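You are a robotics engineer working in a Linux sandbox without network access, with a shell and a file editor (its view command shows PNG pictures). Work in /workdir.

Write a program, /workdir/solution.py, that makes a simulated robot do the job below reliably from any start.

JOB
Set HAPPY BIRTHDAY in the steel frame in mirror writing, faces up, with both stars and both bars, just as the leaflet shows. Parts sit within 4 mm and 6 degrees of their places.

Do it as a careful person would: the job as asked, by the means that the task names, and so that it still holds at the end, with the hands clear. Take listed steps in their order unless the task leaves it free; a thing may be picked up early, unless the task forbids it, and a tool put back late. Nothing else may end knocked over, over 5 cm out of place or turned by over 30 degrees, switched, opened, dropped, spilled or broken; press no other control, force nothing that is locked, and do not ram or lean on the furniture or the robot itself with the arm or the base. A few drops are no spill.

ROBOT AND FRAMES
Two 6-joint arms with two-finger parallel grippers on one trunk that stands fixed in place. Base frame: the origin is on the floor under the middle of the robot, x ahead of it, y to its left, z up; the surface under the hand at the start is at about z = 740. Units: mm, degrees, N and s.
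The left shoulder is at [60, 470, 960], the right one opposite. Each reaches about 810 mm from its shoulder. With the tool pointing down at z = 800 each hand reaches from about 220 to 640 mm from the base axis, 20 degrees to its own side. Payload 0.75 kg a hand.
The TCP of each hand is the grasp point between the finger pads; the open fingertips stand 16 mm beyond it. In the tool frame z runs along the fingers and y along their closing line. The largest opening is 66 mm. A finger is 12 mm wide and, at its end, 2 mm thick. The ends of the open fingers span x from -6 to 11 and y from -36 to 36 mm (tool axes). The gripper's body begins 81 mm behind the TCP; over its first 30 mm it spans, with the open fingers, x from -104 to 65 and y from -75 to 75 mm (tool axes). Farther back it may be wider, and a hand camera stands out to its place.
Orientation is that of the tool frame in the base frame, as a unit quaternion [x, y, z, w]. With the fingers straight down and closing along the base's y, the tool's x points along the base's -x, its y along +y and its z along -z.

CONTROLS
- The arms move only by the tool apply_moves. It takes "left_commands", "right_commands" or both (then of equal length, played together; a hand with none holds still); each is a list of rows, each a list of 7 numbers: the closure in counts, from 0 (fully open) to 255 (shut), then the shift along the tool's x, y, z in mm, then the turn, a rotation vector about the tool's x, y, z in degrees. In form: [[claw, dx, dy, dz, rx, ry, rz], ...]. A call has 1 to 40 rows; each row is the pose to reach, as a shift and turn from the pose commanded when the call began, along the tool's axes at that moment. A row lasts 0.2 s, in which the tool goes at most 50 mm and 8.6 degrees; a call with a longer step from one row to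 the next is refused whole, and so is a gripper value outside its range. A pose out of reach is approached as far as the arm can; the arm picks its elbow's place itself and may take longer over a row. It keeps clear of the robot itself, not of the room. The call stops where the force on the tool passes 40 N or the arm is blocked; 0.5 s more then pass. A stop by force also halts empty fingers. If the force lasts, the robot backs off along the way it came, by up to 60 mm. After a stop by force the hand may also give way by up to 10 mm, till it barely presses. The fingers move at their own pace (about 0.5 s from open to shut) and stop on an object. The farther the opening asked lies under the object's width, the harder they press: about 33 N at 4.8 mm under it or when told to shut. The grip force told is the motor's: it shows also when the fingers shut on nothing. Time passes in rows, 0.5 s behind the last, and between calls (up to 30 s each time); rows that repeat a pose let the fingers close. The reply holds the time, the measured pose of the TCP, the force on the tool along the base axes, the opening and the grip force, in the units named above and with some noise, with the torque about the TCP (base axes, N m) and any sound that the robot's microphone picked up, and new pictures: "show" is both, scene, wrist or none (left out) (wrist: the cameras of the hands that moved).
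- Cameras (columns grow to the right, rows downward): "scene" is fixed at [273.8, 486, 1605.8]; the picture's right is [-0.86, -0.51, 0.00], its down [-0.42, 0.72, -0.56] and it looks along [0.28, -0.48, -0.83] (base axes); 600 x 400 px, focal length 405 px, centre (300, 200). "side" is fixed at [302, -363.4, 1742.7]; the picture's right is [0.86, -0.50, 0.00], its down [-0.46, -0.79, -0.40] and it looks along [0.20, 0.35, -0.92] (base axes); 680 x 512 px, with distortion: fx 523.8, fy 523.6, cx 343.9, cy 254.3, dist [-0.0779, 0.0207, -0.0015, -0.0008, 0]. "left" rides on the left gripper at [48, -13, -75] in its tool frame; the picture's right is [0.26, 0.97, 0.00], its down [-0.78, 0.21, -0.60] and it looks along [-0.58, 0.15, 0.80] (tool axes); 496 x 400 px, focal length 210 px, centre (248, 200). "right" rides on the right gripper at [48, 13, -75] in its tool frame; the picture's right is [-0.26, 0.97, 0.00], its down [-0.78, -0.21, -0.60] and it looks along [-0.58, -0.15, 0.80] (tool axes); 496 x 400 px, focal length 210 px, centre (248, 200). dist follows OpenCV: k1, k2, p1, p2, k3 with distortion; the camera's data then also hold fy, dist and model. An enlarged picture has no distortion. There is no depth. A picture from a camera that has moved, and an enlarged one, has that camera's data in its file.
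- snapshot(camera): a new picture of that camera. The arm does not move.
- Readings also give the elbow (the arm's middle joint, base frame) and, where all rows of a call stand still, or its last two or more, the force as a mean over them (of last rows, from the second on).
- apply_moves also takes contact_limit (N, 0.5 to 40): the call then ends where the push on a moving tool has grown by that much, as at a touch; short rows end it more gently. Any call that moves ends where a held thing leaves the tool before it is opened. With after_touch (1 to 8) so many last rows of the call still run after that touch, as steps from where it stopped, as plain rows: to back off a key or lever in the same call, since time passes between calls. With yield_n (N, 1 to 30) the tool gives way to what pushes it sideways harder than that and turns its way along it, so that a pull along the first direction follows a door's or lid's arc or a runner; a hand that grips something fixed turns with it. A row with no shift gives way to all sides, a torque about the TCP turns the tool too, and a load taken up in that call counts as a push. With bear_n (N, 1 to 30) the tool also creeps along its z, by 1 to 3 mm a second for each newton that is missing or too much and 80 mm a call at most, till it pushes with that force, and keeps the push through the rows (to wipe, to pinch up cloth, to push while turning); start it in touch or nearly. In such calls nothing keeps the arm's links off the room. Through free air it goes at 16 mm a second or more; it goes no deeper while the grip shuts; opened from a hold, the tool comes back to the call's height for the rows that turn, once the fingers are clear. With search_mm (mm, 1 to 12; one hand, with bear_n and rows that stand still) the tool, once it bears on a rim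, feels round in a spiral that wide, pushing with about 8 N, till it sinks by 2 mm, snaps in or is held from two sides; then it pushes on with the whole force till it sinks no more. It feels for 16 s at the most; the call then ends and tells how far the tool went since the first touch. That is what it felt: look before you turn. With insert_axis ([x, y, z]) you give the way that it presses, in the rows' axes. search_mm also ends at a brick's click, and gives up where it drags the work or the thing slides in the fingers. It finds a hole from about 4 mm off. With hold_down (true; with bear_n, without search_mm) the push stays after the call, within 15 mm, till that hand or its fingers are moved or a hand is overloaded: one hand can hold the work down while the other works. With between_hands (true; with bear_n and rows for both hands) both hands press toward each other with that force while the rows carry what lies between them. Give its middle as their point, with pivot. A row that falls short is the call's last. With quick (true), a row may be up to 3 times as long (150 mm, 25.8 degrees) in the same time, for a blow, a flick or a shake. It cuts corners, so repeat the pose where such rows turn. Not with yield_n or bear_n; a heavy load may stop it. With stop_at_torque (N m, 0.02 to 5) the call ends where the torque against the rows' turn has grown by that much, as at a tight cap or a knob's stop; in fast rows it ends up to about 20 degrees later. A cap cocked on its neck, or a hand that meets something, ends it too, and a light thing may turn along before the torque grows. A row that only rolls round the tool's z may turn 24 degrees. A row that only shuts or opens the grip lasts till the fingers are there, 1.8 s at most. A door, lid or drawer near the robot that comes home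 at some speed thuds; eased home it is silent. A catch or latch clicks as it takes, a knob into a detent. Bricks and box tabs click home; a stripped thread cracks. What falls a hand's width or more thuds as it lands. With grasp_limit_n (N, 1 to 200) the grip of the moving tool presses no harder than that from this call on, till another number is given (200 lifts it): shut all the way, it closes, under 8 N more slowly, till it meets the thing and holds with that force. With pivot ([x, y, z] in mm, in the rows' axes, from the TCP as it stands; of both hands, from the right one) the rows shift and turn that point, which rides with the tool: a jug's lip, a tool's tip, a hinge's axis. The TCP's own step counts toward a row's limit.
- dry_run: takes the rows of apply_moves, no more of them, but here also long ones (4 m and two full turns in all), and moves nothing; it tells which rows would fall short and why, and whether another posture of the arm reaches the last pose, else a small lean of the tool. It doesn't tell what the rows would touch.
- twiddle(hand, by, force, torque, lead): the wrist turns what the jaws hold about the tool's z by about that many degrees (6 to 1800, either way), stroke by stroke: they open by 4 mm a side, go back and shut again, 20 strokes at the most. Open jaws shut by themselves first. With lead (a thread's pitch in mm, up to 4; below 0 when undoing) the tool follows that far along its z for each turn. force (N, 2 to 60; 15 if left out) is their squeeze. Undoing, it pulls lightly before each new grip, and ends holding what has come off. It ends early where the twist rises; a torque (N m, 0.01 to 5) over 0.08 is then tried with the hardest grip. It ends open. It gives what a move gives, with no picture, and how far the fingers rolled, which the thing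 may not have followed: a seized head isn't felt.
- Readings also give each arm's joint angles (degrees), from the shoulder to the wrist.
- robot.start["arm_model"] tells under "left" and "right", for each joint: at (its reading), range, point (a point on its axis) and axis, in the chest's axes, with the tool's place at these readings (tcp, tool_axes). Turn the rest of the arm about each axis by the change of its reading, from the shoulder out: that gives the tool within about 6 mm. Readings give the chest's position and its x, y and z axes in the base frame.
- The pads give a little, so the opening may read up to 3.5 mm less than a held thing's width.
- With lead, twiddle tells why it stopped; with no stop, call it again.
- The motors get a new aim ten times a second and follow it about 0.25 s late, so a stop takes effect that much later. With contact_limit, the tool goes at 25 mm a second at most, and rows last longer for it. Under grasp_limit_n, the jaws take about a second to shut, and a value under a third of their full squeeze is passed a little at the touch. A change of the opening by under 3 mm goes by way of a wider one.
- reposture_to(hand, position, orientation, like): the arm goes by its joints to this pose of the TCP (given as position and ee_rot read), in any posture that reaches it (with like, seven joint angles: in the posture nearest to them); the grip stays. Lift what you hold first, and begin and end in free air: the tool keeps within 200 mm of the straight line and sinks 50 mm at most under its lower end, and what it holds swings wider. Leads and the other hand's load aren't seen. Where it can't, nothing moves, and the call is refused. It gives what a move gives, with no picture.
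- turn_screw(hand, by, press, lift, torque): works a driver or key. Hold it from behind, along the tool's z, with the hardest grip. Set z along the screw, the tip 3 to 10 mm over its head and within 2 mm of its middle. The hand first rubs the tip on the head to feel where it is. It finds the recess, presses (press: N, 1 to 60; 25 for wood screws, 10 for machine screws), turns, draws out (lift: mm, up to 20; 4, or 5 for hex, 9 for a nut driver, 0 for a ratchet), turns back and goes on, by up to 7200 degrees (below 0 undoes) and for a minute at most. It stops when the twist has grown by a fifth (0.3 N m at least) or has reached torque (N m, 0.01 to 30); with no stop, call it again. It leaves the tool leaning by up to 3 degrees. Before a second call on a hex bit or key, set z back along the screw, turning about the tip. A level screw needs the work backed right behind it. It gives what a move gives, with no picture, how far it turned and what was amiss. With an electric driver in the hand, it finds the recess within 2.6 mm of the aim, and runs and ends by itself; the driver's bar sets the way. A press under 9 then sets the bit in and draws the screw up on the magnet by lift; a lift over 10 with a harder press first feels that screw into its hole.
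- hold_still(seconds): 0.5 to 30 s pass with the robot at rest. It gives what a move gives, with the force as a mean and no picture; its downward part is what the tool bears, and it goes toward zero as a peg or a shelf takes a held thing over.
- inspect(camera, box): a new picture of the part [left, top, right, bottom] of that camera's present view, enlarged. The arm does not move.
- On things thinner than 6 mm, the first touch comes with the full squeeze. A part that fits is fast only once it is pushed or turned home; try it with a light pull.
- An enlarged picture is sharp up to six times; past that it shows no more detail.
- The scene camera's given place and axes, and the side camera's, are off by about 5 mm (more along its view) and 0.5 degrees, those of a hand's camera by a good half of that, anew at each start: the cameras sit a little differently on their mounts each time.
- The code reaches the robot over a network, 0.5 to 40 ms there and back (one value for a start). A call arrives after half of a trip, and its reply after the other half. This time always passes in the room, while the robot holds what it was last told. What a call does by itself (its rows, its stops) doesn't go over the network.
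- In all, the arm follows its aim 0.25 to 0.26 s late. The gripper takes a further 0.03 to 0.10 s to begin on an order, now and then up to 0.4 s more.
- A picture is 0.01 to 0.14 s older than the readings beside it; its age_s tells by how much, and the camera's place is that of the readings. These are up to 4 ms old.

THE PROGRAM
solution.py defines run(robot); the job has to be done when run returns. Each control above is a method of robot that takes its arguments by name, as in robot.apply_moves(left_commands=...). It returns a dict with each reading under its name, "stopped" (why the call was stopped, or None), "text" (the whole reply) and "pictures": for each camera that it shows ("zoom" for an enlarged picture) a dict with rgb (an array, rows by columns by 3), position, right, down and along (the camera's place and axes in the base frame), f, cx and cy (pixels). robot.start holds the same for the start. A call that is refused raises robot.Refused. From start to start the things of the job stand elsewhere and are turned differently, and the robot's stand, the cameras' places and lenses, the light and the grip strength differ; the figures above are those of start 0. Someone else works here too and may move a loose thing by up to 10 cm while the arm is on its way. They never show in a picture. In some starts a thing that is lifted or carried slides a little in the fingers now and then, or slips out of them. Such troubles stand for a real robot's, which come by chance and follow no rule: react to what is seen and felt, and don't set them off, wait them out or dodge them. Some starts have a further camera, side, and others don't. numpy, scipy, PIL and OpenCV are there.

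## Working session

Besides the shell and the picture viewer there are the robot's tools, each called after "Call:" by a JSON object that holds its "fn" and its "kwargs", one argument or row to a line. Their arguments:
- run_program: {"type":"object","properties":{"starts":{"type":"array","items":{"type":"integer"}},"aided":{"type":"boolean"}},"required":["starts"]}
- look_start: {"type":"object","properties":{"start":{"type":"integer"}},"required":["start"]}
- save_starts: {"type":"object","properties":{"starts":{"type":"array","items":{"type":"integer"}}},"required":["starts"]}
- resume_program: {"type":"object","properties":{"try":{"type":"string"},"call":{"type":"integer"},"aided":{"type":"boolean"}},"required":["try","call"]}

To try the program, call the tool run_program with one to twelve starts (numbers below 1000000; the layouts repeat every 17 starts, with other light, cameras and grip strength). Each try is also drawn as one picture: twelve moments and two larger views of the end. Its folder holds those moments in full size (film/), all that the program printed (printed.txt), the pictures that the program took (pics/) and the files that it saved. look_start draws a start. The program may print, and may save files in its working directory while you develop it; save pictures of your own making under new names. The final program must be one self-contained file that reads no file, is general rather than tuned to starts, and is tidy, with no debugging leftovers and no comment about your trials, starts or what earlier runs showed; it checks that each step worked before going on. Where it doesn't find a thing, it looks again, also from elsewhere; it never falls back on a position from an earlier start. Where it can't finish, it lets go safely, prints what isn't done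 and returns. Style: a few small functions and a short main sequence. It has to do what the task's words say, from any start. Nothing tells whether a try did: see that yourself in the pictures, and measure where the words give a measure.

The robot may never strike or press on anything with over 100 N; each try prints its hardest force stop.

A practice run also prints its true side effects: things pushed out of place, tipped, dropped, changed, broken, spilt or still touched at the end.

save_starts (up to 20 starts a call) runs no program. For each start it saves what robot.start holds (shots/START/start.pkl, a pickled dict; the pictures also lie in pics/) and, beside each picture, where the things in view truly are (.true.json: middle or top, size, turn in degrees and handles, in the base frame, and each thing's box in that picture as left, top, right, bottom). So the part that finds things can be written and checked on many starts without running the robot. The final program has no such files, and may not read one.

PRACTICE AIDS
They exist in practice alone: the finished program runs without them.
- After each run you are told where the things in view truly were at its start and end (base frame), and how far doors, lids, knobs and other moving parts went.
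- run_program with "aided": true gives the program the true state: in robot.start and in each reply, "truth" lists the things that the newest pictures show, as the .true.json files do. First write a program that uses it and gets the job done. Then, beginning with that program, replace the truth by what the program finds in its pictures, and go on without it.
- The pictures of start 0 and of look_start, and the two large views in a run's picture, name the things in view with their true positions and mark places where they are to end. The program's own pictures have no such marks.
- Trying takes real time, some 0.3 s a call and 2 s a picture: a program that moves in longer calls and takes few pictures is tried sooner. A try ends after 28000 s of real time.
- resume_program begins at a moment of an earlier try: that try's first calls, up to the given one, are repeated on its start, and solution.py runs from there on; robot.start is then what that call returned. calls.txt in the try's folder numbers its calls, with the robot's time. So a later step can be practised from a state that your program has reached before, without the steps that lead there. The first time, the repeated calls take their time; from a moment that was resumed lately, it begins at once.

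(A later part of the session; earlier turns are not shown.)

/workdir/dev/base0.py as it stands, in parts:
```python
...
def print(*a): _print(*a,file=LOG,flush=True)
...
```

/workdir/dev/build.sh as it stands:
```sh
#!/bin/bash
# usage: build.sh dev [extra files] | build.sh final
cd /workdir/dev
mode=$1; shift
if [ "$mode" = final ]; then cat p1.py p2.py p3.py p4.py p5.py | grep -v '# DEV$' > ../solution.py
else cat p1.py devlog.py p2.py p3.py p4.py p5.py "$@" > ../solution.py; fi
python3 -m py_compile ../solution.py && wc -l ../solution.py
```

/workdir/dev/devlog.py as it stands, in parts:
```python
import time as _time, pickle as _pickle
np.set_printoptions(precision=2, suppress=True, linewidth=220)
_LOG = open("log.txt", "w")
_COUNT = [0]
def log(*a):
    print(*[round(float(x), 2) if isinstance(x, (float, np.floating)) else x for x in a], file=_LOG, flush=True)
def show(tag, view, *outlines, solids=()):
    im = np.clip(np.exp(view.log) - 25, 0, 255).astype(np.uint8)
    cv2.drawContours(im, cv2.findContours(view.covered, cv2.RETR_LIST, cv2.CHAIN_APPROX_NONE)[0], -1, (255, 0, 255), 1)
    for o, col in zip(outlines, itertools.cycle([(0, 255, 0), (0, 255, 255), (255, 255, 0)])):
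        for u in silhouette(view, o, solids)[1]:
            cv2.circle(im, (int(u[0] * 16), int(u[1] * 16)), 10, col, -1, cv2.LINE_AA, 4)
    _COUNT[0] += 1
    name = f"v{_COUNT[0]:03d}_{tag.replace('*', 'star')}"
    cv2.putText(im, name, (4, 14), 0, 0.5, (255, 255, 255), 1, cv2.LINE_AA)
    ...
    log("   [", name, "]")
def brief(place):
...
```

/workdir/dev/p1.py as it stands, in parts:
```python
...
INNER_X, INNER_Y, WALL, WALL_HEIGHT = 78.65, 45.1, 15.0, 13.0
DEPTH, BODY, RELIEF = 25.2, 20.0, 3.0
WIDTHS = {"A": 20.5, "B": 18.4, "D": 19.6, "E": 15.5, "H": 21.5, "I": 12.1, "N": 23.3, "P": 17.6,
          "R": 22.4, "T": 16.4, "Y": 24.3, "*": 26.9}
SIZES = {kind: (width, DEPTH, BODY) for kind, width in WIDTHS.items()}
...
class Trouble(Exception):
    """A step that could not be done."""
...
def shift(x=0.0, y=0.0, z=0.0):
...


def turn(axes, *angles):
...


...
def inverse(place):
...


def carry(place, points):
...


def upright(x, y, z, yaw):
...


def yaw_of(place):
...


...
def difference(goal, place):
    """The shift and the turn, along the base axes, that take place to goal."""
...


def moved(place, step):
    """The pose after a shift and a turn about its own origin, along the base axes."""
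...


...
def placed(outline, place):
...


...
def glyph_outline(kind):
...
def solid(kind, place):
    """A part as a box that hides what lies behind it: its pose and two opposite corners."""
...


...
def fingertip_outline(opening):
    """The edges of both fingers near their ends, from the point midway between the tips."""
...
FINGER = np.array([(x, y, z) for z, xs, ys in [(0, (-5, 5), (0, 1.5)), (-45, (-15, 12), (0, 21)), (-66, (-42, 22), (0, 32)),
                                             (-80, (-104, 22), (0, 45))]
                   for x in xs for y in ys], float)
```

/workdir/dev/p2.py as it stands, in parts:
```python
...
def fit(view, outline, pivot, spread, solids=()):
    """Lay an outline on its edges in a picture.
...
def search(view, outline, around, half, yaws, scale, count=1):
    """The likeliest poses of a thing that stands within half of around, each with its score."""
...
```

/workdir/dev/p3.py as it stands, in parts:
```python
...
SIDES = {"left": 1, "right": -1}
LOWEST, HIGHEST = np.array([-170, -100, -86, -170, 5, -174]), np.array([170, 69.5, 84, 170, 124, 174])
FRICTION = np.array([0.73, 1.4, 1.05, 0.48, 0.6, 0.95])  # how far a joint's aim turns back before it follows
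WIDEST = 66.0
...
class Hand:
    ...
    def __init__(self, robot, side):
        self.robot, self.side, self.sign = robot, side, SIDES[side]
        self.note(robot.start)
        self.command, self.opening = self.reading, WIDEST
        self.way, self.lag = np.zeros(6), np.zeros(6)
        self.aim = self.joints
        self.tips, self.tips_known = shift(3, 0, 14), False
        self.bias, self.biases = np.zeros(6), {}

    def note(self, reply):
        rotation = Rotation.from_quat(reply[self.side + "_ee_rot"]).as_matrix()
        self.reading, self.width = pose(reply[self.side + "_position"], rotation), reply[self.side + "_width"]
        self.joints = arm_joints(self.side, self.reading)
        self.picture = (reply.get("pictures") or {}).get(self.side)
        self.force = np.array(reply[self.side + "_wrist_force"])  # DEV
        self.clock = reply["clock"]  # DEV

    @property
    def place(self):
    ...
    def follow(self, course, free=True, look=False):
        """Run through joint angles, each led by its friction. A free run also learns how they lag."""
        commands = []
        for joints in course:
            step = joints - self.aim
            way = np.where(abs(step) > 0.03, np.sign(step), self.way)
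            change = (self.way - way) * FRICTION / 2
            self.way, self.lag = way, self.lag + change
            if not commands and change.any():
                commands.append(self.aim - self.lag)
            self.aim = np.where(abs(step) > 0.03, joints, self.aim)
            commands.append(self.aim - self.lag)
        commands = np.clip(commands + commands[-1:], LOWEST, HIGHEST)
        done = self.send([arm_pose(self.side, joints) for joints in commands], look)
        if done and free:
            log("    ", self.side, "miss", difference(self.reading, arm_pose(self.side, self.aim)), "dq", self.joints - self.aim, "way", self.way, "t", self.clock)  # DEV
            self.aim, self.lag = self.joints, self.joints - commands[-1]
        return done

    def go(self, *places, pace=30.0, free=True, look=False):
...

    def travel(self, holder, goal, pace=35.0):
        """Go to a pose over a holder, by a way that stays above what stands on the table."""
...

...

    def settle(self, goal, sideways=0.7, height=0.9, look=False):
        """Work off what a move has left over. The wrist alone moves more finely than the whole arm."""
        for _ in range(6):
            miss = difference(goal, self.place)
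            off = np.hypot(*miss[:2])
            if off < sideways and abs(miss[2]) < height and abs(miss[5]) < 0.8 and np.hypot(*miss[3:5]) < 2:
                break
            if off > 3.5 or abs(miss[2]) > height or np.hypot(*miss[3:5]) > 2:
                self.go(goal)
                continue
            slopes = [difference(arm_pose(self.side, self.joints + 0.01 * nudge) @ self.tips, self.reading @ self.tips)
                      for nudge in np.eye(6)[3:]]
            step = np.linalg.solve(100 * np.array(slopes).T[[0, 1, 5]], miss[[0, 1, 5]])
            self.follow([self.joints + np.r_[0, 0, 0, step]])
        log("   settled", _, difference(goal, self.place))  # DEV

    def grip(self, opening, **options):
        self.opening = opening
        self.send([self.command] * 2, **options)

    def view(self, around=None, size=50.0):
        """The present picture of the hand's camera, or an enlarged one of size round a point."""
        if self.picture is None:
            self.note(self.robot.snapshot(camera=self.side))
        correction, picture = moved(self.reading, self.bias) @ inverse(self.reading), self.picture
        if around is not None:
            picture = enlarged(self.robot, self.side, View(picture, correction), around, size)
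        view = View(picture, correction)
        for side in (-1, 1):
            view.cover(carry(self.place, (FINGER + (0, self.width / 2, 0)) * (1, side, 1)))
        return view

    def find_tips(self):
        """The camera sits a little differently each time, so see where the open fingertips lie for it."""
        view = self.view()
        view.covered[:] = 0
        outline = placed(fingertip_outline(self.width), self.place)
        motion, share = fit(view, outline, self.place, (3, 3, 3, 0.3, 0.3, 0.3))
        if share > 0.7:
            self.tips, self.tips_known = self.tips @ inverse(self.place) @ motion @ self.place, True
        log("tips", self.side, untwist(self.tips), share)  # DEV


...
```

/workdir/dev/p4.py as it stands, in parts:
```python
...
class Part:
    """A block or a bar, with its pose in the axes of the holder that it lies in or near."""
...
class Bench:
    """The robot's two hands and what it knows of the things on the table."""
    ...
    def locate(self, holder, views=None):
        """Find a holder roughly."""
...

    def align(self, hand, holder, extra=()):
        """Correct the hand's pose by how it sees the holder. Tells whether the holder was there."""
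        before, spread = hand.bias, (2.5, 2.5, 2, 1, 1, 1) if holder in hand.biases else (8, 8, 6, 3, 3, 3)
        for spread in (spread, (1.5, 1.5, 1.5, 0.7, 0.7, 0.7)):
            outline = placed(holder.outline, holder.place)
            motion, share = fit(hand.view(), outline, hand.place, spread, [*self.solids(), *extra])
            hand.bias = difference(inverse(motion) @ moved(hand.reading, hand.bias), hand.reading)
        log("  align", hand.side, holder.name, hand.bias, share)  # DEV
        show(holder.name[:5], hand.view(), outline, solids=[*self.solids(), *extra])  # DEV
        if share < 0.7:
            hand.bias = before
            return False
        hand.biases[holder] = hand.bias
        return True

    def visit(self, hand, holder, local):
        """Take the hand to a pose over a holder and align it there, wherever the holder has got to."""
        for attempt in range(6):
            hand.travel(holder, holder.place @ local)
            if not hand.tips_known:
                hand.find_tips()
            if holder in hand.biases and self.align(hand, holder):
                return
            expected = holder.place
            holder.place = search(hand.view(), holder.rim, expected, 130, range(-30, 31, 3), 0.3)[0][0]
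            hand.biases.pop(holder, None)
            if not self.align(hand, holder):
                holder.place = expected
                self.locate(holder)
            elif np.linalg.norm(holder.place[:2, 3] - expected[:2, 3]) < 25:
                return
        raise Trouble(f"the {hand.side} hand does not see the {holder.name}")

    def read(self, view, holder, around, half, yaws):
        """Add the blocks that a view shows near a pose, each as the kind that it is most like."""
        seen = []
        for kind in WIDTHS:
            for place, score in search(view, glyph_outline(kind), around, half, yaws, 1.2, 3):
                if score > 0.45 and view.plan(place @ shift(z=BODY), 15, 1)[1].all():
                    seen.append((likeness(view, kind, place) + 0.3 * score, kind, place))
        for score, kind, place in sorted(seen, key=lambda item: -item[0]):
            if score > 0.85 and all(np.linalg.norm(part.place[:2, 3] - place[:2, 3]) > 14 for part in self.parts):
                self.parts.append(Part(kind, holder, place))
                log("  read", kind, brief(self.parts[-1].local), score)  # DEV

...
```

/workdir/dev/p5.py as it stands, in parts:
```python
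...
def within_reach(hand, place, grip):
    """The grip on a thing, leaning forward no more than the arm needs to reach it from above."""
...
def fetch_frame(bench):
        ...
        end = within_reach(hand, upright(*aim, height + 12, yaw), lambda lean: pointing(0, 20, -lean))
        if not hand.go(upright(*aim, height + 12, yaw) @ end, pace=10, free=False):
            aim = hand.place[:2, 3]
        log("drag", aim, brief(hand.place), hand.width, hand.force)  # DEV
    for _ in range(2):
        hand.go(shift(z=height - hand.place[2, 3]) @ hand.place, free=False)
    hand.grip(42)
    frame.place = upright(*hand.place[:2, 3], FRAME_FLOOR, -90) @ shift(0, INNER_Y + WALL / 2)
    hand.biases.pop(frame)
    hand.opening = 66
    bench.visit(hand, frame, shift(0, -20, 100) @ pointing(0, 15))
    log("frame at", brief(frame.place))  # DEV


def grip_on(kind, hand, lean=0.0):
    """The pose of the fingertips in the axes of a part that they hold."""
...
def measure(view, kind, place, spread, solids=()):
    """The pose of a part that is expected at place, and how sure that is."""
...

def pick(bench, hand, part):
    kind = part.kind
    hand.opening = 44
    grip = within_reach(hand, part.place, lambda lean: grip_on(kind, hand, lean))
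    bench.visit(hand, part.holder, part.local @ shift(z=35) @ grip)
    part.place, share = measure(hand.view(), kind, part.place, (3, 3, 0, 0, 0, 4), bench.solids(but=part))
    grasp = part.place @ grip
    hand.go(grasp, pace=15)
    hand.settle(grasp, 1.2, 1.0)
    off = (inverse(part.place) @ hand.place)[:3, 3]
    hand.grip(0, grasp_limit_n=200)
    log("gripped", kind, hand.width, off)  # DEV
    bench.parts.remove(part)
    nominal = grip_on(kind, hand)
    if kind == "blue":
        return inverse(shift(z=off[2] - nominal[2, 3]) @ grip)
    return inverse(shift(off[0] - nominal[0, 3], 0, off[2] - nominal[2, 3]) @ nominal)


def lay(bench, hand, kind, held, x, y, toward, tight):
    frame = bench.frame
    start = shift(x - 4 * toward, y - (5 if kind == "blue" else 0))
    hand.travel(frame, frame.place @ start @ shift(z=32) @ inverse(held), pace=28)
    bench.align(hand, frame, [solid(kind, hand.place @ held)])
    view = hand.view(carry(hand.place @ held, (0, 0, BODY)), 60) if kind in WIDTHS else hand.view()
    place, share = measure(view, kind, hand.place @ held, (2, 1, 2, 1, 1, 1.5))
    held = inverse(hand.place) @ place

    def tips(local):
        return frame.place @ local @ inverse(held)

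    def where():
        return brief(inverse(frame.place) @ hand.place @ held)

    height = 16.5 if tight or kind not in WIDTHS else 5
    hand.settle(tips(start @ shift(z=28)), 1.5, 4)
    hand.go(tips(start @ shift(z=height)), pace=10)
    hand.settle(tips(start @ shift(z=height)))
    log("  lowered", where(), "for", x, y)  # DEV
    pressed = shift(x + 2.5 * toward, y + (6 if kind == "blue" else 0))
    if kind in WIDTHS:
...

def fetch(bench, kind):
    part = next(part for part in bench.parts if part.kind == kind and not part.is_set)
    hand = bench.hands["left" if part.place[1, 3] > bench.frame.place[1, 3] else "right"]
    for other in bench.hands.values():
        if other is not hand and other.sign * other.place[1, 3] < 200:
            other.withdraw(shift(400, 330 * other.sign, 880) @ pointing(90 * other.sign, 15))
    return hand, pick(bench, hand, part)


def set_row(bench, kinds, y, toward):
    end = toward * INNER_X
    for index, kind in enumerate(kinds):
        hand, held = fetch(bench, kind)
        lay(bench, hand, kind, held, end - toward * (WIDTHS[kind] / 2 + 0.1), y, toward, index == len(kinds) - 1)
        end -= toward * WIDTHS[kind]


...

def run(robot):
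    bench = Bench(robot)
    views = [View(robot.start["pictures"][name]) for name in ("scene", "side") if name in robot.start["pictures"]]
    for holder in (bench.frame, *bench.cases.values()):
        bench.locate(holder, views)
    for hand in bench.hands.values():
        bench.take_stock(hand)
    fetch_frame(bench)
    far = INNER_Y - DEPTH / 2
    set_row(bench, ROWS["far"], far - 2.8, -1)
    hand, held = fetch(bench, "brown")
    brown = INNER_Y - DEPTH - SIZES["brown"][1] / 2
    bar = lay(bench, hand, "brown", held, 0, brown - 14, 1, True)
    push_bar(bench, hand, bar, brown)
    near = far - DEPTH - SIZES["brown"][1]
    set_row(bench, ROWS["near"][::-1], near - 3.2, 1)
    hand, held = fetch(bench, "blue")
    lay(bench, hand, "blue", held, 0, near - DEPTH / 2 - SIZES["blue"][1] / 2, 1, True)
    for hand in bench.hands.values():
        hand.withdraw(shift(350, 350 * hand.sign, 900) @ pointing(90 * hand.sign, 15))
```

```bash
cd /workdir
python3 - <<'E'
import re
s=open('dev/p3.py').read()
s=s.replace("np.array([0.73, 1.4, 1.05, 0.48, 0.6, 0.95])","np.array([0.56, 1.15, 0.75, 0.2, 0.2, 0.3])")
s=s.replace("np.array([-170, -100, -86, -170, 5, -174])","np.array([-170, -100, -52, -170, 5, -174])")
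a=s.index("    def settle("); b=s.index("    def grip(")
s=s[:a]+'''    def settle(self, goal, sideways=1.2, height=1.0):
        """Work off what a move has left over."""
        for _ in range(5):
            miss = difference(goal, self.place)
            if np.hypot(*miss[:2]) < sideways and abs(miss[2]) < height and np.linalg.norm(miss[3:]) < 1.2:
                break
            self.go(goal)
        log("   settled", _, difference(goal, self.place))  # DEV

'''+s[b:]
s=s.replace("            self.aim, self.lag = self.joints, self.joints - commands[-1]\n","""            record(self.side, self.joints, self.aim, commands[-1], self.way, len(course), self.clock)  # DEV
            self.aim, self.lag = self.joints, self.lag + 0.7 * (self.joints - commands[-1] - self.lag)
""")
s=s.replace("commands = np.clip(commands + commands[-1:], LOWEST, HIGHEST)","commands = np.clip(commands + commands[-1:], LOWEST - (0, 0, 15, 0, 0, 0), HIGHEST)")
s=s.replace("fingertip_outline(self.width)","fingertip_outline(self.width + 0.7)").replace("shift(3, 0, 14), False","shift(4, 0, 16), False")
s=s.replace('''        self.clock = reply["clock"]  # DEV
''','''        self.clock = reply["clock"]  # DEV
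        self.truth = reply.get("truth")  # DEV
''')
s=s.replace("(FINGER + (0, self.width / 2, 0))","(FINGER + (0, self.width / 2 + 1, 0))")
open('dev/p3.py','w').write(s)

s=open('dev/devlog.py').read()
s+='''def record(*a):
    with open("moves.pkl", "ab") as f: _pickle.dump(a, f)
def truly(hand, near):
    things = hand.truth["things"] if isinstance(hand.truth, dict) else hand.truth
    fr = [t for t in things or [] if "frame" in t["name"]]
    if not fr: return ""
    F = upright(*fr[0]["centre"][:2], 750, fr[0]["yaw"])
    rest = [(carry(inverse(F), t["centre"]) - (0, 0, 11.5), t) for t in things if t is not fr[0]]
    if not rest: return ""
    p, t = min(rest, key=lambda x: np.linalg.norm(x[0] - near[:3]))
    return f"TRUE {t['name'][-3:]} {p} {t['yaw'] - fr[0]['yaw']} {t['tilt']}"


'''
open('dev/devlog.py','w').write(s)

s=open('dev/p4.py').read()
a=s.index("    def align("); b=s.index("    def read(")
s=s[:a]+'''    def align(self, hand, holder, extra=()):
        """Correct the hand's pose by how it sees the holder. Tells whether the holder was there."""
        before, solids = hand.bias, [*self.solids(), *extra]
        inside = [placed(glyph_outline(part.kind)[::3], part.place) for part in self.parts
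                  if part.is_set and part.holder is holder and part.kind in WIDTHS]
        outline = np.vstack([placed(holder.outline, holder.place), *inside])
        first = (2.5, 2.5, 1.2, 0.7, 0.7, 0.7) if holder in hand.biases else (8, 8, 5, 3, 3, 3)
        for spread in (first, (1.2, 1.2, 0.8, 0.4, 0.4, 0.4)):
            motion, share = fit(hand.view(), outline, hand.place, spread, solids)
            hand.bias = difference(inverse(motion) @ moved(hand.reading, hand.bias), hand.reading)
        log("  align", hand.side, holder.name, hand.bias, share)  # DEV
        show(holder.name[:5], hand.view(), outline, solids=solids)  # DEV
        if share < 0.7:
            hand.bias = before
            return False
        hand.biases[holder] = hand.bias
        return True

    def refind(self, hand, holder):
        """Take the holder's place from the hand's picture. Tells whether the holder was in it."""
        expected, planar = holder.place, [0, 1, 5]
        holder.place, before = search(hand.view(), holder.rim, expected, 130, range(-45, 46, 3), 0.3)[0][0], hand.bias
        for each in self.hands.values():
            each.biases.pop(holder, None)
        if not self.align(hand, holder):
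            holder.place = expected
            return False
        seen = inverse(hand.place) @ holder.place
        hand.bias[planar] = before[planar]
        seen = hand.place @ seen
        holder.place = upright(*seen[:2, 3], expected[2, 3], yaw_of(seen))
        log("refound", holder.name, brief(holder.place))  # DEV
        return True

    def visit(self, hand, holder, local, extra=lambda: ()):
        """Take the hand to a pose over a holder and align it there, wherever the holder has got to."""
        for _ in range(6):
            expected = holder.place
            hand.travel(holder, expected @ local)
            if not hand.tips_known:
                hand.find_tips()
            if any(holder in each.biases for each in self.hands.values()) and self.align(hand, holder, extra()):
                return
            if not self.refind(hand, holder):
                self.locate(holder)
            elif np.linalg.norm(holder.place[:2, 3] - expected[:2, 3]) < 20:
                return
        raise Trouble(f"the {hand.side} hand does not see the {holder.name}")

'''+s[b:]
s=s.replace("score > 0.85 and","score > 1.02 and")
open('dev/p4.py','w').write(s)

s=open('dev/p5.py').read()
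a=s.index("def pick("); b=s.index("def fetch(")
s=s[:a]+'''def pick(bench, hand, part):
    kind = part.kind
    hand.opening = 44
    grip = within_reach(hand, part.place, lambda lean: grip_on(kind, hand, lean))
    bench.visit(hand, part.holder, part.local @ shift(z=35) @ grip)
    part.place, share = measure(hand.view(), kind, part.place, (3, 3, 0, 0, 0, 4), bench.solids(but=part))
    if share < 0.75:
        raise Trouble("part is gone")
    grasp = part.place @ grip
    hand.go(grasp, pace=15)
    hand.settle(grasp, 1.5, 1.0)
    nominal = grip if kind == "blue" else grip_on(kind, hand)
    off = (inverse(part.place) @ hand.place - nominal)[:3, 3] * ((0, 1, 1) if kind == "blue" else (1, 0, 1))
    hand.grip(0, grasp_limit_n=200)
    log("gripped", kind, hand.width, off)  # DEV
    bench.parts.remove(part)
    if hand.width < 8:
        raise Trouble("missed")
    return inverse(shift(*off) @ nominal)


def lay(bench, hand, kind, held, x, y, toward, tight):
    frame = bench.frame
    start = shift(x - 5 * toward, y - (0 if kind == "brown" else 5))
    bench.visit(hand, frame, start @ shift(z=34) @ inverse(held), lambda: [solid(kind, hand.place @ held)])
    log("carried", hand.width)  # DEV
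    view = hand.view(carry(hand.place @ held, (0, 0, BODY)), 60) if kind in WIDTHS else hand.view()
    place, share = measure(view, kind, hand.place @ held, (2, 1, 1.2, 0.7, 1, 1.5))
    if share < 0.75 or hand.width < 8:
        raise Trouble("part is lost")
    held = inverse(hand.place) @ place

    def tips(local):
        return frame.place @ local @ inverse(held)

    def where():
        at = brief(inverse(frame.place) @ hand.place @ held)
        return at, truly(hand, at)

    log("  hover", *where())  # DEV
    under = {"brown": 0, "blue": 0}.get(kind, WALL_HEIGHT if y > 0 else SIZES["brown"][2])
    lowest = max(-1.0, under + 2 - inverse(held)[2, 3])
    middle = lowest / 2 + 7
    height = 16.5 if tight else middle
    hand.settle(tips(start @ shift(z=29)), 2.5, 6)
    hand.go(tips(start @ shift(z=height)), pace=10)
    hand.settle(tips(start @ shift(z=height)), 1.8, 1.2)
    log("  lowered", *where(), "for", x, y, height)  # DEV
    pressed = shift(x + 4 * toward, y + (0 if kind == "brown" else 4))
    if kind not in WIDTHS:
        dip = shift(z=11) @ turn("y", 5 * toward)
        before = shift(start[0, 3], pressed[1, 3])
        hand.go(tips(before @ shift(z=height)), tips(before @ dip), tips(pressed @ dip), pace=4, free=False)
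    elif tight:
        beside = shift(pressed[0, 3], start[1, 3])
        hand.go(tips(beside @ shift(z=height)), tips(beside @ shift(z=middle)), pace=4, free=False)
    else:
        hand.go(tips(shift(start[0, 3], pressed[1, 3], height)), tips(pressed @ shift(z=height)), pace=4, free=False)
    log("  slid", *where(), hand.force)  # DEV
    hand.go(tips(pressed @ shift(z=lowest)), pace=4, free=False)
    log("  down", *where(), hand.force, lowest)  # DEV
    if (inverse(frame.place) @ hand.place @ held)[2, 3] > lowest + 6:
        raise Trouble("not down")
    hand.grip(hand.width + (13 if kind != "brown" else 9))
    hand.go(tips(shift(x, y, lowest + 6)), tips(shift(x, y, 34)), pace=12, look=True)
    part = Part(kind, frame, frame.place @ shift(x, y))
    bench.parts.append(part)
    bench.align(hand, frame)
    part.place, share = measure(hand.view(), kind, part.place, (2, 2, 0, 0, 0, 3), bench.solids(but=part))
    part.is_set = True
    log("SET", kind, brief(part.local)[[0, 1, 5]], "for", x, y, share, "t", hand.clock, truly(hand, brief(part.local)))  # DEV
    if share < 0.7 and kind in WIDTHS:
        raise Trouble("not set")
    return part


'''+s[b:]
s=s.replace("end - toward * (WIDTHS[kind] / 2 + 0.1)","end - toward * WIDTHS[kind] / 2")
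s=s.replace("far - 2.8","far").replace("near - 3.2","near").replace("brown - 14","brown - 15")
s=s.replace('''    hand.biases.pop(frame)
''','''    hand.biases.pop(frame)
''')
s=s.replace('''def run(robot):
    bench = Bench(robot)
''','''def run(robot):
    try:
        job(robot)
    except Trouble as trouble:
        print("Not done:", trouble)


def job(robot):
    bench = Bench(robot)
''')
open('dev/p5.py','w').write(s)
E
dev/build.sh dev
```

```text
961 ../solution.py
```

Call:
{"fn": "run_program", "kwargs": {
  "starts": [16,0,7,4],
  "aided": true
}}

```text
start 16: the program ran to its end; ended at 206 s after 127 calls; force stops 0; side effects: type h is still touched; type p is still touched; picture: runs/010_start16/film.png
truly, at the start (base frame, mm): steel type frame middle [603.0, -57.0, 751.0], turned -80.0 degrees; star ornament middle [468.0, -227.0, 760.0], turned -92.0 degrees; wood letter h middle [539.0, 152.0, 760.0], turned -90.0 degrees; wood letter a middle [602.0, 292.0, 760.0], turned -90.0 degrees; wood letter p middle [592.0, -232.0, 760.0], turned -92.0 degrees; wood letter p middle [589.0, -302.0, 760.0], turned -92.0 degrees; wood letter y middle [527.0, -299.0, 760.0], turned -92.0 degrees; star ornament middle [465.0, -297.0, 760.0], turned -92.0 degrees; wood letter b middle [601.0, 152.0, 760.0], turned -90.0 degrees; wood letter i middle [478.0, 222.0, 760.0], turned -90.0 degrees; wood letter r middle [586.0, -372.0, 760.0], turned -92.0 degrees; wood letter t middle [530.0, -229.0, 760.0], turned -92.0 degrees; wood letter h middle [478.0, 292.0, 760.0], turned -90.0 degrees; wood letter d middle [540.0, 292.0, 760.0], turned -90.0 degrees; wood letter a middle [602.0, 222.0, 760.0], turned -90.0 degrees; wood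 letter y middle [524.0, -369.0, 760.0], turned -92.0 degrees
truly, at the end (base frame, mm): steel type frame middle [335.0, -45.0, 751.0], turned -94.0 degrees; star ornament middle [370.0, 18.0, 761.0], turned -94.0 degrees; wood letter h middle [539.0, 152.0, 760.0], turned -90.0 degrees; wood letter a middle [602.0, 292.0, 760.0], turned -90.0 degrees; wood letter p middle [366.0, -34.0, 761.0], turned -106.0 degrees; wood letter p middle [352.0, -90.0, 761.0], turned -106.0 degrees; wood letter y middle [527.0, -299.0, 760.0], turned -92.0 degrees; star ornament middle [465.0, -297.0, 760.0], turned -92.0 degrees; wood letter b middle [601.0, 152.0, 760.0], turned -90.0 degrees; wood letter i middle [478.0, 222.0, 760.0], turned -90.0 degrees; wood letter r middle [586.0, -372.0, 760.0], turned -92.0 degrees; wood letter t middle [530.0, -229.0, 760.0], turned -92.0 degrees; wood letter h middle [365.0, -89.0, 784.0], turned -94.0 degrees; wood letter d middle [540.0, 292.0, 760.0], turned -90.0 degrees; wood letter a middle [346.0, -111.0, 761.0], turned -106.0 degrees; wood letter y middle [368.0, -8.0, 761.0], turned -95.0 degrees
Not done: not down

start 0: the program ran to its end; ended at 187 s after 112 calls; force stops 0; side effects: none; picture: runs/010_start0/film.png
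truly, at the start (base frame, mm): steel type frame middle [589.0, -50.0, 751.0], turned -60.0 degrees; star ornament middle [463.0, -283.0, 760.0], turned -83.0 degrees; wood letter h middle [521.0, 166.0, 760.0], turned -94.0 degrees; wood letter a middle [593.0, 301.0, 760.0], turned -94.0 degrees; wood letter p middle [586.0, -267.0, 760.0], turned -83.0 degrees; wood letter p middle [595.0, -336.0, 760.0], turned -83.0 degrees; wood letter y middle [534.0, -344.0, 760.0], turned -83.0 degrees; star ornament middle [472.0, -352.0, 760.0], turned -83.0 degrees; wood letter b middle [582.0, 162.0, 760.0], turned -94.0 degrees; wood letter i middle [464.0, 241.0, 760.0], turned -94.0 degrees; wood letter r middle [604.0, -406.0, 760.0], turned -83.0 degrees; wood letter t middle [525.0, -275.0, 760.0], turned -83.0 degrees; wood letter h middle [469.0, 311.0, 760.0], turned -94.0 degrees; wood letter d middle [531.0, 306.0, 760.0], turned -94.0 degrees; wood letter a middle [588.0, 232.0, 760.0], turned -94.0 degrees; wood letter y middle [542.0, -414.0, 760.0], turned -83.0 degrees
truly, at the end (base frame, mm): steel type frame middle [307.0, -29.0, 751.0], turned -85.0 degrees; star ornament middle [333.0, 39.0, 761.0], turned -85.0 degrees; wood letter h middle [521.0, 166.0, 760.0], turned -94.0 degrees; wood letter a middle [593.0, 301.0, 760.0], turned -94.0 degrees; wood letter p middle [337.0, -30.0, 761.0], turned -103.0 degrees; wood letter p middle [337.0, -8.0, 761.0], turned -85.0 degrees; wood letter y middle [534.0, -344.0, 760.0], turned -83.0 degrees; star ornament middle [472.0, -352.0, 760.0], turned -83.0 degrees; wood letter b middle [582.0, 162.0, 760.0], turned -94.0 degrees; wood letter i middle [464.0, 241.0, 760.0], turned -94.0 degrees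; wood letter r middle [604.0, -406.0, 760.0], turned -83.0 degrees; wood letter t middle [525.0, -275.0, 760.0], turned -83.0 degrees; wood letter h middle [469.0, 311.0, 760.0], turned -94.0 degrees; wood letter d middle [531.0, 306.0, 760.0], turned -94.0 degrees; wood letter a middle [339.0, -51.0, 761.0], turned -98.0 degrees; wood letter y middle [335.0, 13.0, 761.0], turned -85.0 degrees
Not done: not set

start 7: the program ran to its end; ended at 209 s after 124 calls; force stops 0; side effects: type h is still touched; picture: runs/010_start7/film.png
truly, at the start (base frame, mm): steel type frame middle [616.0, -41.0, 751.0], turned -68.0 degrees; star ornament middle [459.0, -263.0, 760.0], turned -89.0 degrees; wood letter h middle [531.0, 165.0, 760.0], turned -90.0 degrees; wood letter a middle [594.0, 305.0, 760.0], turned -90.0 degrees; wood letter p middle [583.0, -260.0, 760.0], turned -89.0 degrees; wood letter p middle [585.0, -330.0, 760.0], turned -89.0 degrees; wood letter y middle [523.0, -331.0, 760.0], turned -89.0 degrees; star ornament middle [461.0, -333.0, 760.0], turned -89.0 degrees; wood letter b middle [593.0, 165.0, 760.0], turned -90.0 degrees; wood letter i middle [470.0, 236.0, 760.0], turned -90.0 degrees; wood letter r middle [586.0, -400.0, 760.0], turned -89.0 degrees; wood letter t middle [521.0, -261.0, 760.0], turned -89.0 degrees; wood letter h middle [470.0, 306.0, 760.0], turned -90.0 degrees; wood letter d middle [532.0, 305.0, 760.0], turned -90.0 degrees; wood letter a middle [594.0, 235.0, 760.0], turned -90.0 degrees; wood letter y middle [524.0, -401.0, 760.0], turned -89.0 degrees
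truly, at the end (base frame, mm): steel type frame middle [326.0, -42.0, 751.0], turned -93.0 degrees; star ornament middle [361.0, 21.0, 761.0], turned -93.0 degrees; wood letter h middle [531.0, 165.0, 760.0], turned -90.0 degrees; wood letter a middle [594.0, 305.0, 760.0], turned -90.0 degrees; wood letter p middle [357.0, -43.0, 761.0], turned -93.0 degrees; wood letter p middle [358.0, -25.0, 761.0], turned -93.0 degrees; wood letter y middle [523.0, -331.0, 760.0], turned -89.0 degrees; star ornament middle [461.0, -333.0, 760.0], turned -89.0 degrees; wood letter b middle [593.0, 165.0, 760.0], turned -90.0 degrees; wood letter i middle [470.0, 236.0, 760.0], turned -90.0 degrees; wood letter r middle [586.0, -400.0, 760.0], turned -89.0 degrees; wood letter t middle [521.0, -261.0, 760.0], turned -89.0 degrees; wood letter h middle [358.0, -82.0, 775.0], turned -93.0 degrees; wood letter d middle [532.0, 305.0, 760.0], turned -90.0 degrees; wood letter a middle [356.0, -61.0, 761.0], turned -93.0 degrees; wood letter y middle [359.0, -4.0, 761.0], turned -93.0 degrees
Not done: not down

start 4: the program crashed; ended at 66 s after 35 calls; force stops 0; side effects: none; picture: runs/010_start4/film.png
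truly, at the start (base frame, mm): steel type frame middle [608.0, -59.0, 751.0], turned -120.0 degrees; star ornament middle [462.0, -288.0, 760.0], turned -81.0 degrees; wood letter h middle [540.0, 119.0, 760.0], turned -87.0 degrees; wood letter a middle [594.0, 263.0, 760.0], turned -87.0 degrees; wood letter p middle [585.0, -269.0, 760.0], turned -81.0 degrees; wood letter p middle [595.0, -338.0, 760.0], turned -81.0 degrees; wood letter y middle [534.0, -348.0, 760.0], turned -81.0 degrees; star ornament middle [473.0, -357.0, 760.0], turned -81.0 degrees; wood letter b middle [602.0, 123.0, 760.0], turned -87.0 degrees; wood letter i middle [474.0, 186.0, 760.0], turned -87.0 degrees; wood letter r middle [606.0, -407.0, 760.0], turned -81.0 degrees; wood letter t middle [523.0, -278.0, 760.0], turned -81.0 degrees; wood letter h middle [470.0, 256.0, 760.0], turned -87.0 degrees; wood letter d middle [532.0, 259.0, 760.0], turned -87.0 degrees; wood letter a middle [598.0, 193.0, 760.0], turned -87.0 degrees; wood letter y middle [545.0, -417.0, 760.0], turned -81.0 degrees
truly, at the end (base frame, mm): steel type frame middle [592.0, -67.0, 751.0], turned -117.0 degrees; star ornament middle [462.0, -288.0, 760.0], turned -81.0 degrees; wood letter h middle [540.0, 119.0, 760.0], turned -87.0 degrees; wood letter a middle [594.0, 263.0, 760.0], turned -87.0 degrees; wood letter p middle [585.0, -269.0, 760.0], turned -81.0 degrees; wood letter p middle [595.0, -338.0, 760.0], turned -81.0 degrees; wood letter y middle [534.0, -348.0, 760.0], turned -81.0 degrees; star ornament middle [473.0, -357.0, 760.0], turned -81.0 degrees; wood letter b middle [602.0, 123.0, 760.0], turned -87.0 degrees; wood letter i middle [474.0, 186.0, 760.0], turned -87.0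 degrees; wood letter r middle [606.0, -407.0, 760.0], turned -81.0 degrees; wood letter t middle [523.0, -278.0, 760.0], turned -81.0 degrees; wood letter h middle [470.0, 256.0, 760.0], turned -87.0 degrees; wood letter d middle [532.0, 259.0, 760.0], turned -87.0 degrees; wood letter a middle [598.0, 193.0, 760.0], turned -87.0 degrees; wood letter y middle [545.0, -417.0, 760.0], turned -81.0 degrees
Traceback (most recent call last):
  File "solution.py", line 937, in run
    job(robot)
    ~~~^^^^^^^
  File "solution.py", line 949, in job
    fetch_frame(bench)
    ~~~~~~~~~~~^^^^^^^
  File "solution.py", line 805, in fetch_frame
    bench.visit(hand, frame, shift(0, -20, 100) @ pointing(0, 15))
    ~~~~~~~~~~~^^^^^^^^^^^^^^^^^^^^^^^^^^^^^^^^^^^^^^^^^^^^^^^^^^^
  File "solution.py", line 711, in visit
    hand.travel(holder, expected @ local)
    ~~~~~~~~~~~^^^^^^^^^^^^^^^^^^^^^^^^^^
  File "solution.py", line 563, in travel
    self.go(*stops, goal, pace=pace, look=True)
    ~~~~~~~^^^^^^^^^^^^^^^^^^^^^^^^^^^^^^^^^^^^
  File "solution.py", line 556, in go
    return self.follow([self.joints_for(place) for place in course], free, look)
           ~~~~~~~~~~~^^^^^^^^^^^^^^^^^^^^^^^^^^^^^^^^^^^^^^^^^^^^^^^^^^^^^^^^^^
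  File "solution.py", line 544, in follow
    done = self.send([arm_pose(self.side, joints) for joints in commands], look)
  File "solution.py", line 521, in send
    reply = self.robot.apply_moves(**{self.side + "_commands": rows}, show=show, **options)
Refused: row 18 steps farther than a row can; nothing moved
```

```bash
cd /workdir; f(){ grep -v -e ' miss ' -e '\[ v[0-9]' -e ' read ' $1/log.txt | cut -c1-150; }; f runs/010_start16 | tail -n +32 | grep -v -e settled -e "align.*case"; echo; f runs/010_start4 | tail -42 | head -24
```

```text
  STOPPED stopped in row 4 (right hand): the held thing left the tool; the commanded pose is now the measured one
drag [229.58 -20.55] [229.58 -20.55 770.26 179.08 -20.3   92.17] 0.2 [-1.4 -0.3 -0.4]
  align right frame [ 0.56  3.39 -4.13  0.2   2.68 -0.16] 0.94
refound frame [332.23 -39.01 750.     0.     0.   -92.37]
  align right frame [ 1.32  0.96 -3.7   0.09  2.87  0.51] 1.0
frame at [332.23 -39.01 750.     0.     0.   -92.37]
  measure * [-0.43 -0.26  0.    0.    0.    0.11] 1.0 0.98
gripped * 24.5 [-0.67 -0.   -0.16]
  align right frame [ 1.17  0.52 -3.73  0.88  3.1   0.62] 0.99
carried 24.5
  measure * [-0.01 -0.42 -0.48  0.18 -0.57  0.24] 0.88 0.94
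  hover [-57.23  31.25  34.32   0.52  -0.3    0.19] TRUE ent [-58.31  31.01  34.5 ] 1.0 1
  lowered [-61.    26.63   8.58   0.12   0.09   0.33] TRUE ent [-62.02  26.74   8.5 ] 0.0 1 for -65.2 32.5 8.59
  slid [-64.63  32.23   5.85  -0.77  -0.99   0.25] TRUE ent [-65.36  31.52   5.5 ] 1.0 1 [-10.  -16.4   6.4]
  down [-64.82  32.03   1.85  -0.77  -0.99   0.25] TRUE ent [-65.36  31.52   1.5 ] 0.0 1 [-6.7 -9.7  9.3] 3.19
  align right frame [ 1.33  0.58 -3.79  0.89  3.26  0.72] 0.92
  measure * [ 0.58 -0.72  0.    0.    0.    0.01] 1.0 0.98
SET * [-64.62  31.78   0.01] for -65.2 32.5 1.0 t 82.5 TRUE ent [-65.29  30.52  -0.5 ] 0.0 0
  measure Y [ 0.19  0.15  0.    0.    0.   -0.04] 1.0 0.98
gripped Y 24.3 [-1.33  0.    0.53]
  align right frame [ 2.17  0.1  -4.31  1.02  3.13  0.59] 1.0
carried 24.3
  measure Y [ 0.02 -0.4   1.47  0.1  -0.66  0.22] 0.88 0.9
  hover [-30.27  30.52  35.66   1.19  -0.55  -0.13] TRUE r y [-31.16  29.9   34.5 ] 0.0 2
  lowered [-35.8   27.67   9.34   0.05   0.07   0.02] TRUE r y [-37.01  27.49   8.5 ] 0.0 1 for -39.6 32.5 9.22
  slid [-38.97  32.74   8.41  -0.62  -1.16   0.33] TRUE r y [-40.28  31.27   7.5 ] 1.0 1 [ -9.8 -15.4   6.3]
  down [-39.27  32.63   4.51  -0.62  -1.16   0.33] TRUE r y [-40.28  31.27   4.5 ] 1.0 1 [-6.3 -9.7  8.3] 4.44
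  align right frame [ 1.74  0.43 -3.61  1.05  3.09  0.56] 0.96
  measure Y [ 1.01 -0.95  0.    0.    0.   -0.36] 1.0 0.96
SET Y [-38.59  31.55  -0.36] for -39.6 32.5 1.0 t 106.7 TRUE r y [-39.28  31.34  -0.5 ] 0.0 0
  measure P [-0.28 -0.29  0.    0.    0.   -0.11] 1.0 0.96
gripped P 24.0 [-0.73  0.    0.45]
  align right frame [ 2.33  0.29 -3.91  1.1   3.04  0.38] 0.99
carried 24.0
  measure P [-0.38 -0.34  0.34  0.18 -0.23 -0.07] 1.0 0.87
  hover [-14.29  33.5   36.79   1.23   0.36   0.28] TRUE r p [-15.34  33.01  36.5 ] 1.0 2
  lowered [-12.9   25.94   7.73  -0.05  -0.16   0.4 ] TRUE r p [-13.85  26.1    7.5 ] 1.0 1 for -18.65 32.5 8.7
  slid [-18.14  32.12   6.39  -0.41  -0.5    0.13] TRUE r p [-19.26  31.73   6.5 ] 1.0 1 [-6.  -8.1  2.1]
  down [-18.07  32.03   1.77  -0.42  -0.67   0.06] TRUE r p [-19.26  31.73   1.5 ] 1.0 1 [-2.3 -5.8  6.6] 3.4
  align right frame [ 1.79  0.16 -3.55  1.4   2.97  0.32] 0.98
  measure P [ 1.3  -0.45  0.    0.    0.   -0.15] 1.0 0.94
SET P [-17.35  32.05  -0.15] for -18.65 32.5 1.0 t 131.2 TRUE r p [-18.26  31.8   -0.5 ] 0.0 0
  measure P [ 0.37 -0.38  0.    0.    0.    0.11] 1.0 0.95
gripped P 24.0 [-0.83 -0.   -0.05]
  align right frame [ 2.59 -0.09 -4.18  1.11  3.07  0.22] 0.99
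carried 24.0
  measure P [-0.15 -0.53  0.9   0.18 -0.21  0.2 ] 1.0 0.87
  hover [ 4.95 28.29 38.92  0.92 -0.76  0.62] TRUE r p [ 3.1  27.28 38.5 ] 1.0 2
  lowered [ 5.03 27.97 10.24  0.21  0.11 -0.28] TRUE r p [ 4.03 28.35  9.5 ] 0.0 1 for -1.05 32.5 9.23
  slid [-0.33 32.21  4.74 -0.76 -0.79  0.3 ] TRUE r p [-2.23 31.92  4.5 ] 1.0 0 [ -8.9 -10.1   4.2]
  down [-0.41 31.86  2.44 -0.59 -0.79  0.36] TRUE r p [-2.23 31.92  2.5 ] 1.0 1 [-6.3 -9.6  8.1] 4.45
  align right frame [ 2.06 -0.   -3.6   1.41  3.    0.21] 0.98
  measure P [ 1.41 -0.56  0.    0.    0.   -0.16] 1.0 0.93
SET P [ 0.36 31.94 -0.16] for -1.05 32.5 1.0 t 151.5 TRUE r p [-0.17 31.06 -0.5 ] 1.0 0
  measure A [ 0.39 -0.33 -0.    0.    0.    0.07] 1.0 0.96
gripped A 24.1 [-0.46  0.   -0.33]
  align left frame [-5.4   9.51  6.36 -1.92  2.51  2.95] 0.97
carried 24.1
  measure A [ 0.33  0.15  1.75 -0.02  0.49 -0.14] 1.0 0.9
  hover [ 8.34 16.1  27.89 -1.79  2.63  2.78] TRUE r a [ 8.86 16.66 26.5 ] 3.0 3
  lowered [22.34 27.19  9.83 -0.08  0.39  0.09] TRUE r a [21.13 27.54  8.5 ] 0.0 0 for 18.0 32.5 9.8
  slid [19.57 31.05  9.49 -0.27 -0.45 -0.5 ] TRUE r a [18.79 32.39  7.5 ] 0.0 1 [  5.5 -11.3  -3.6]
  down [19.17 31.11  9.1  -0.11 -0.44 -0.48] TRUE r a [17.79 32.32  7.5 ] 0.0 1 [-2.4 -0.8  2.3] 5.6
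  align left frame [-4.06 10.19  6.26 -1.88  3.16  2.95] 0.97
  measure A [ 2.81 -1.37  0.    0.    0.   -7.08] 1.0 0.95
SET A [20.81 31.13 -7.08] for 18.0 32.5 1.0 t 179.3 TRUE r a [20.92 30.53 -0.5 ] -8.0 0
  measure H [-0.33 -0.05 -0.    0.    0.   -0.23] 1.0 0.96
gripped H 24.3 [-0.33  0.    0.14]
  align left frame [-4.64  9.77  6.66 -1.75  3.07  2.68] 0.86
carried 24.3
  measure H [ 0.65 -0.06  0.07 -0.01  0.21 -0.02] 0.95 0.89
  hover [39.38 21.58 23.27 -0.44  1.53 -0.81] TRUE r h [39.57 21.81 22.5 ] 0.0 1
  lowered [48.74 32.57 21.15  0.85 -1.31  0.34] TRUE r h [47.86 32.42 21.5 ] 1.0 2 for 39.0 32.5 8.72
  slid [44.23 32.39 12.85  0.41 -1.02 -0.06] TRUE r h [42.8  33.07 22.5 ] 0.0 7 [  7.  -12.6  24.5]
  down [43.57 32.62 12.26  0.2  -1.11 -0.25] TRUE r h [41.8 33.  22.5] 0.0 7 [ 0.6 -1.4 32.4] 3.44

locate frame [ 611.67  -61.67  750.      0.      0.   -122.  ] 0.84
locate left case [571.67 188.33 748.     0.     0.   -87.  ] 0.91
locate right case [ 571.67 -341.67  748.      0.      0.    -81.  ] 0.92
tips left [ 2.18 -1.31 13.96 -0.07 -0.11  0.06] 0.98
  align left left case [-6.67 -6.2  -4.68  1.78 -1.92 -0.06] 1.0
refound left case [569.73 199.17 748.     0.     0.   -83.94]
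  align left left case [-0.78  2.35 -5.73  2.12 -1.88  0.26] 0.99
  align left left case [-2.14  5.48 -6.12  2.11 -2.08  0.89] 0.99
  bar blue [-24.49  74.16   0.     0.     0.    -0.51] 0.2 0.55
  bar brown [-0.77 94.05  0.    0.    0.   -0.09] 0.45 1.0
tips right [ 1.07 -4.05 15.78  0.14 -0.11 -0.07] 0.98
  align right right case [-6.03  3.71 -2.59 -1.33 -1.58  1.  ] 0.99
refound right case [ 562.75 -347.29  748.      0.      0.    -82.  ]
  align right right case [ 0.15 -0.35 -2.83 -1.42 -1.59 -0.23] 1.0
  align right right case [-0.04 -0.83 -2.57 -1.32 -1.74 -0.6 ] 0.99
  bar blue [ 0.6  94.35  0.    0.    0.    0.56] 0.73 0.82
  bar brown [-34.22  72.24   0.     0.     0.     3.45] 0.42 0.37
  align right frame [-2.88 -1.76  2.79 -0.48 -2.66 -0.65] 0.94
refound frame [ 605.87  -65.13  750.      0.      0.   -121.96]
  align right frame [ 0.62 -0.16  1.83 -1.   -2.36 -0.49] 0.94
   settled 0 [-0.09 -0.45 -1.28 -0.02 -0.28  0.01]
pinch 16.1
drag [533.85 -48.12] [542.57 -53.42 761.45 178.81 -20.51  58.1 ] 15.3 [16.9 11.9 -7.9]
  STOPPED stopped in row 6 (right hand): the held thing left the tool; the commanded pose is now the measured one
```

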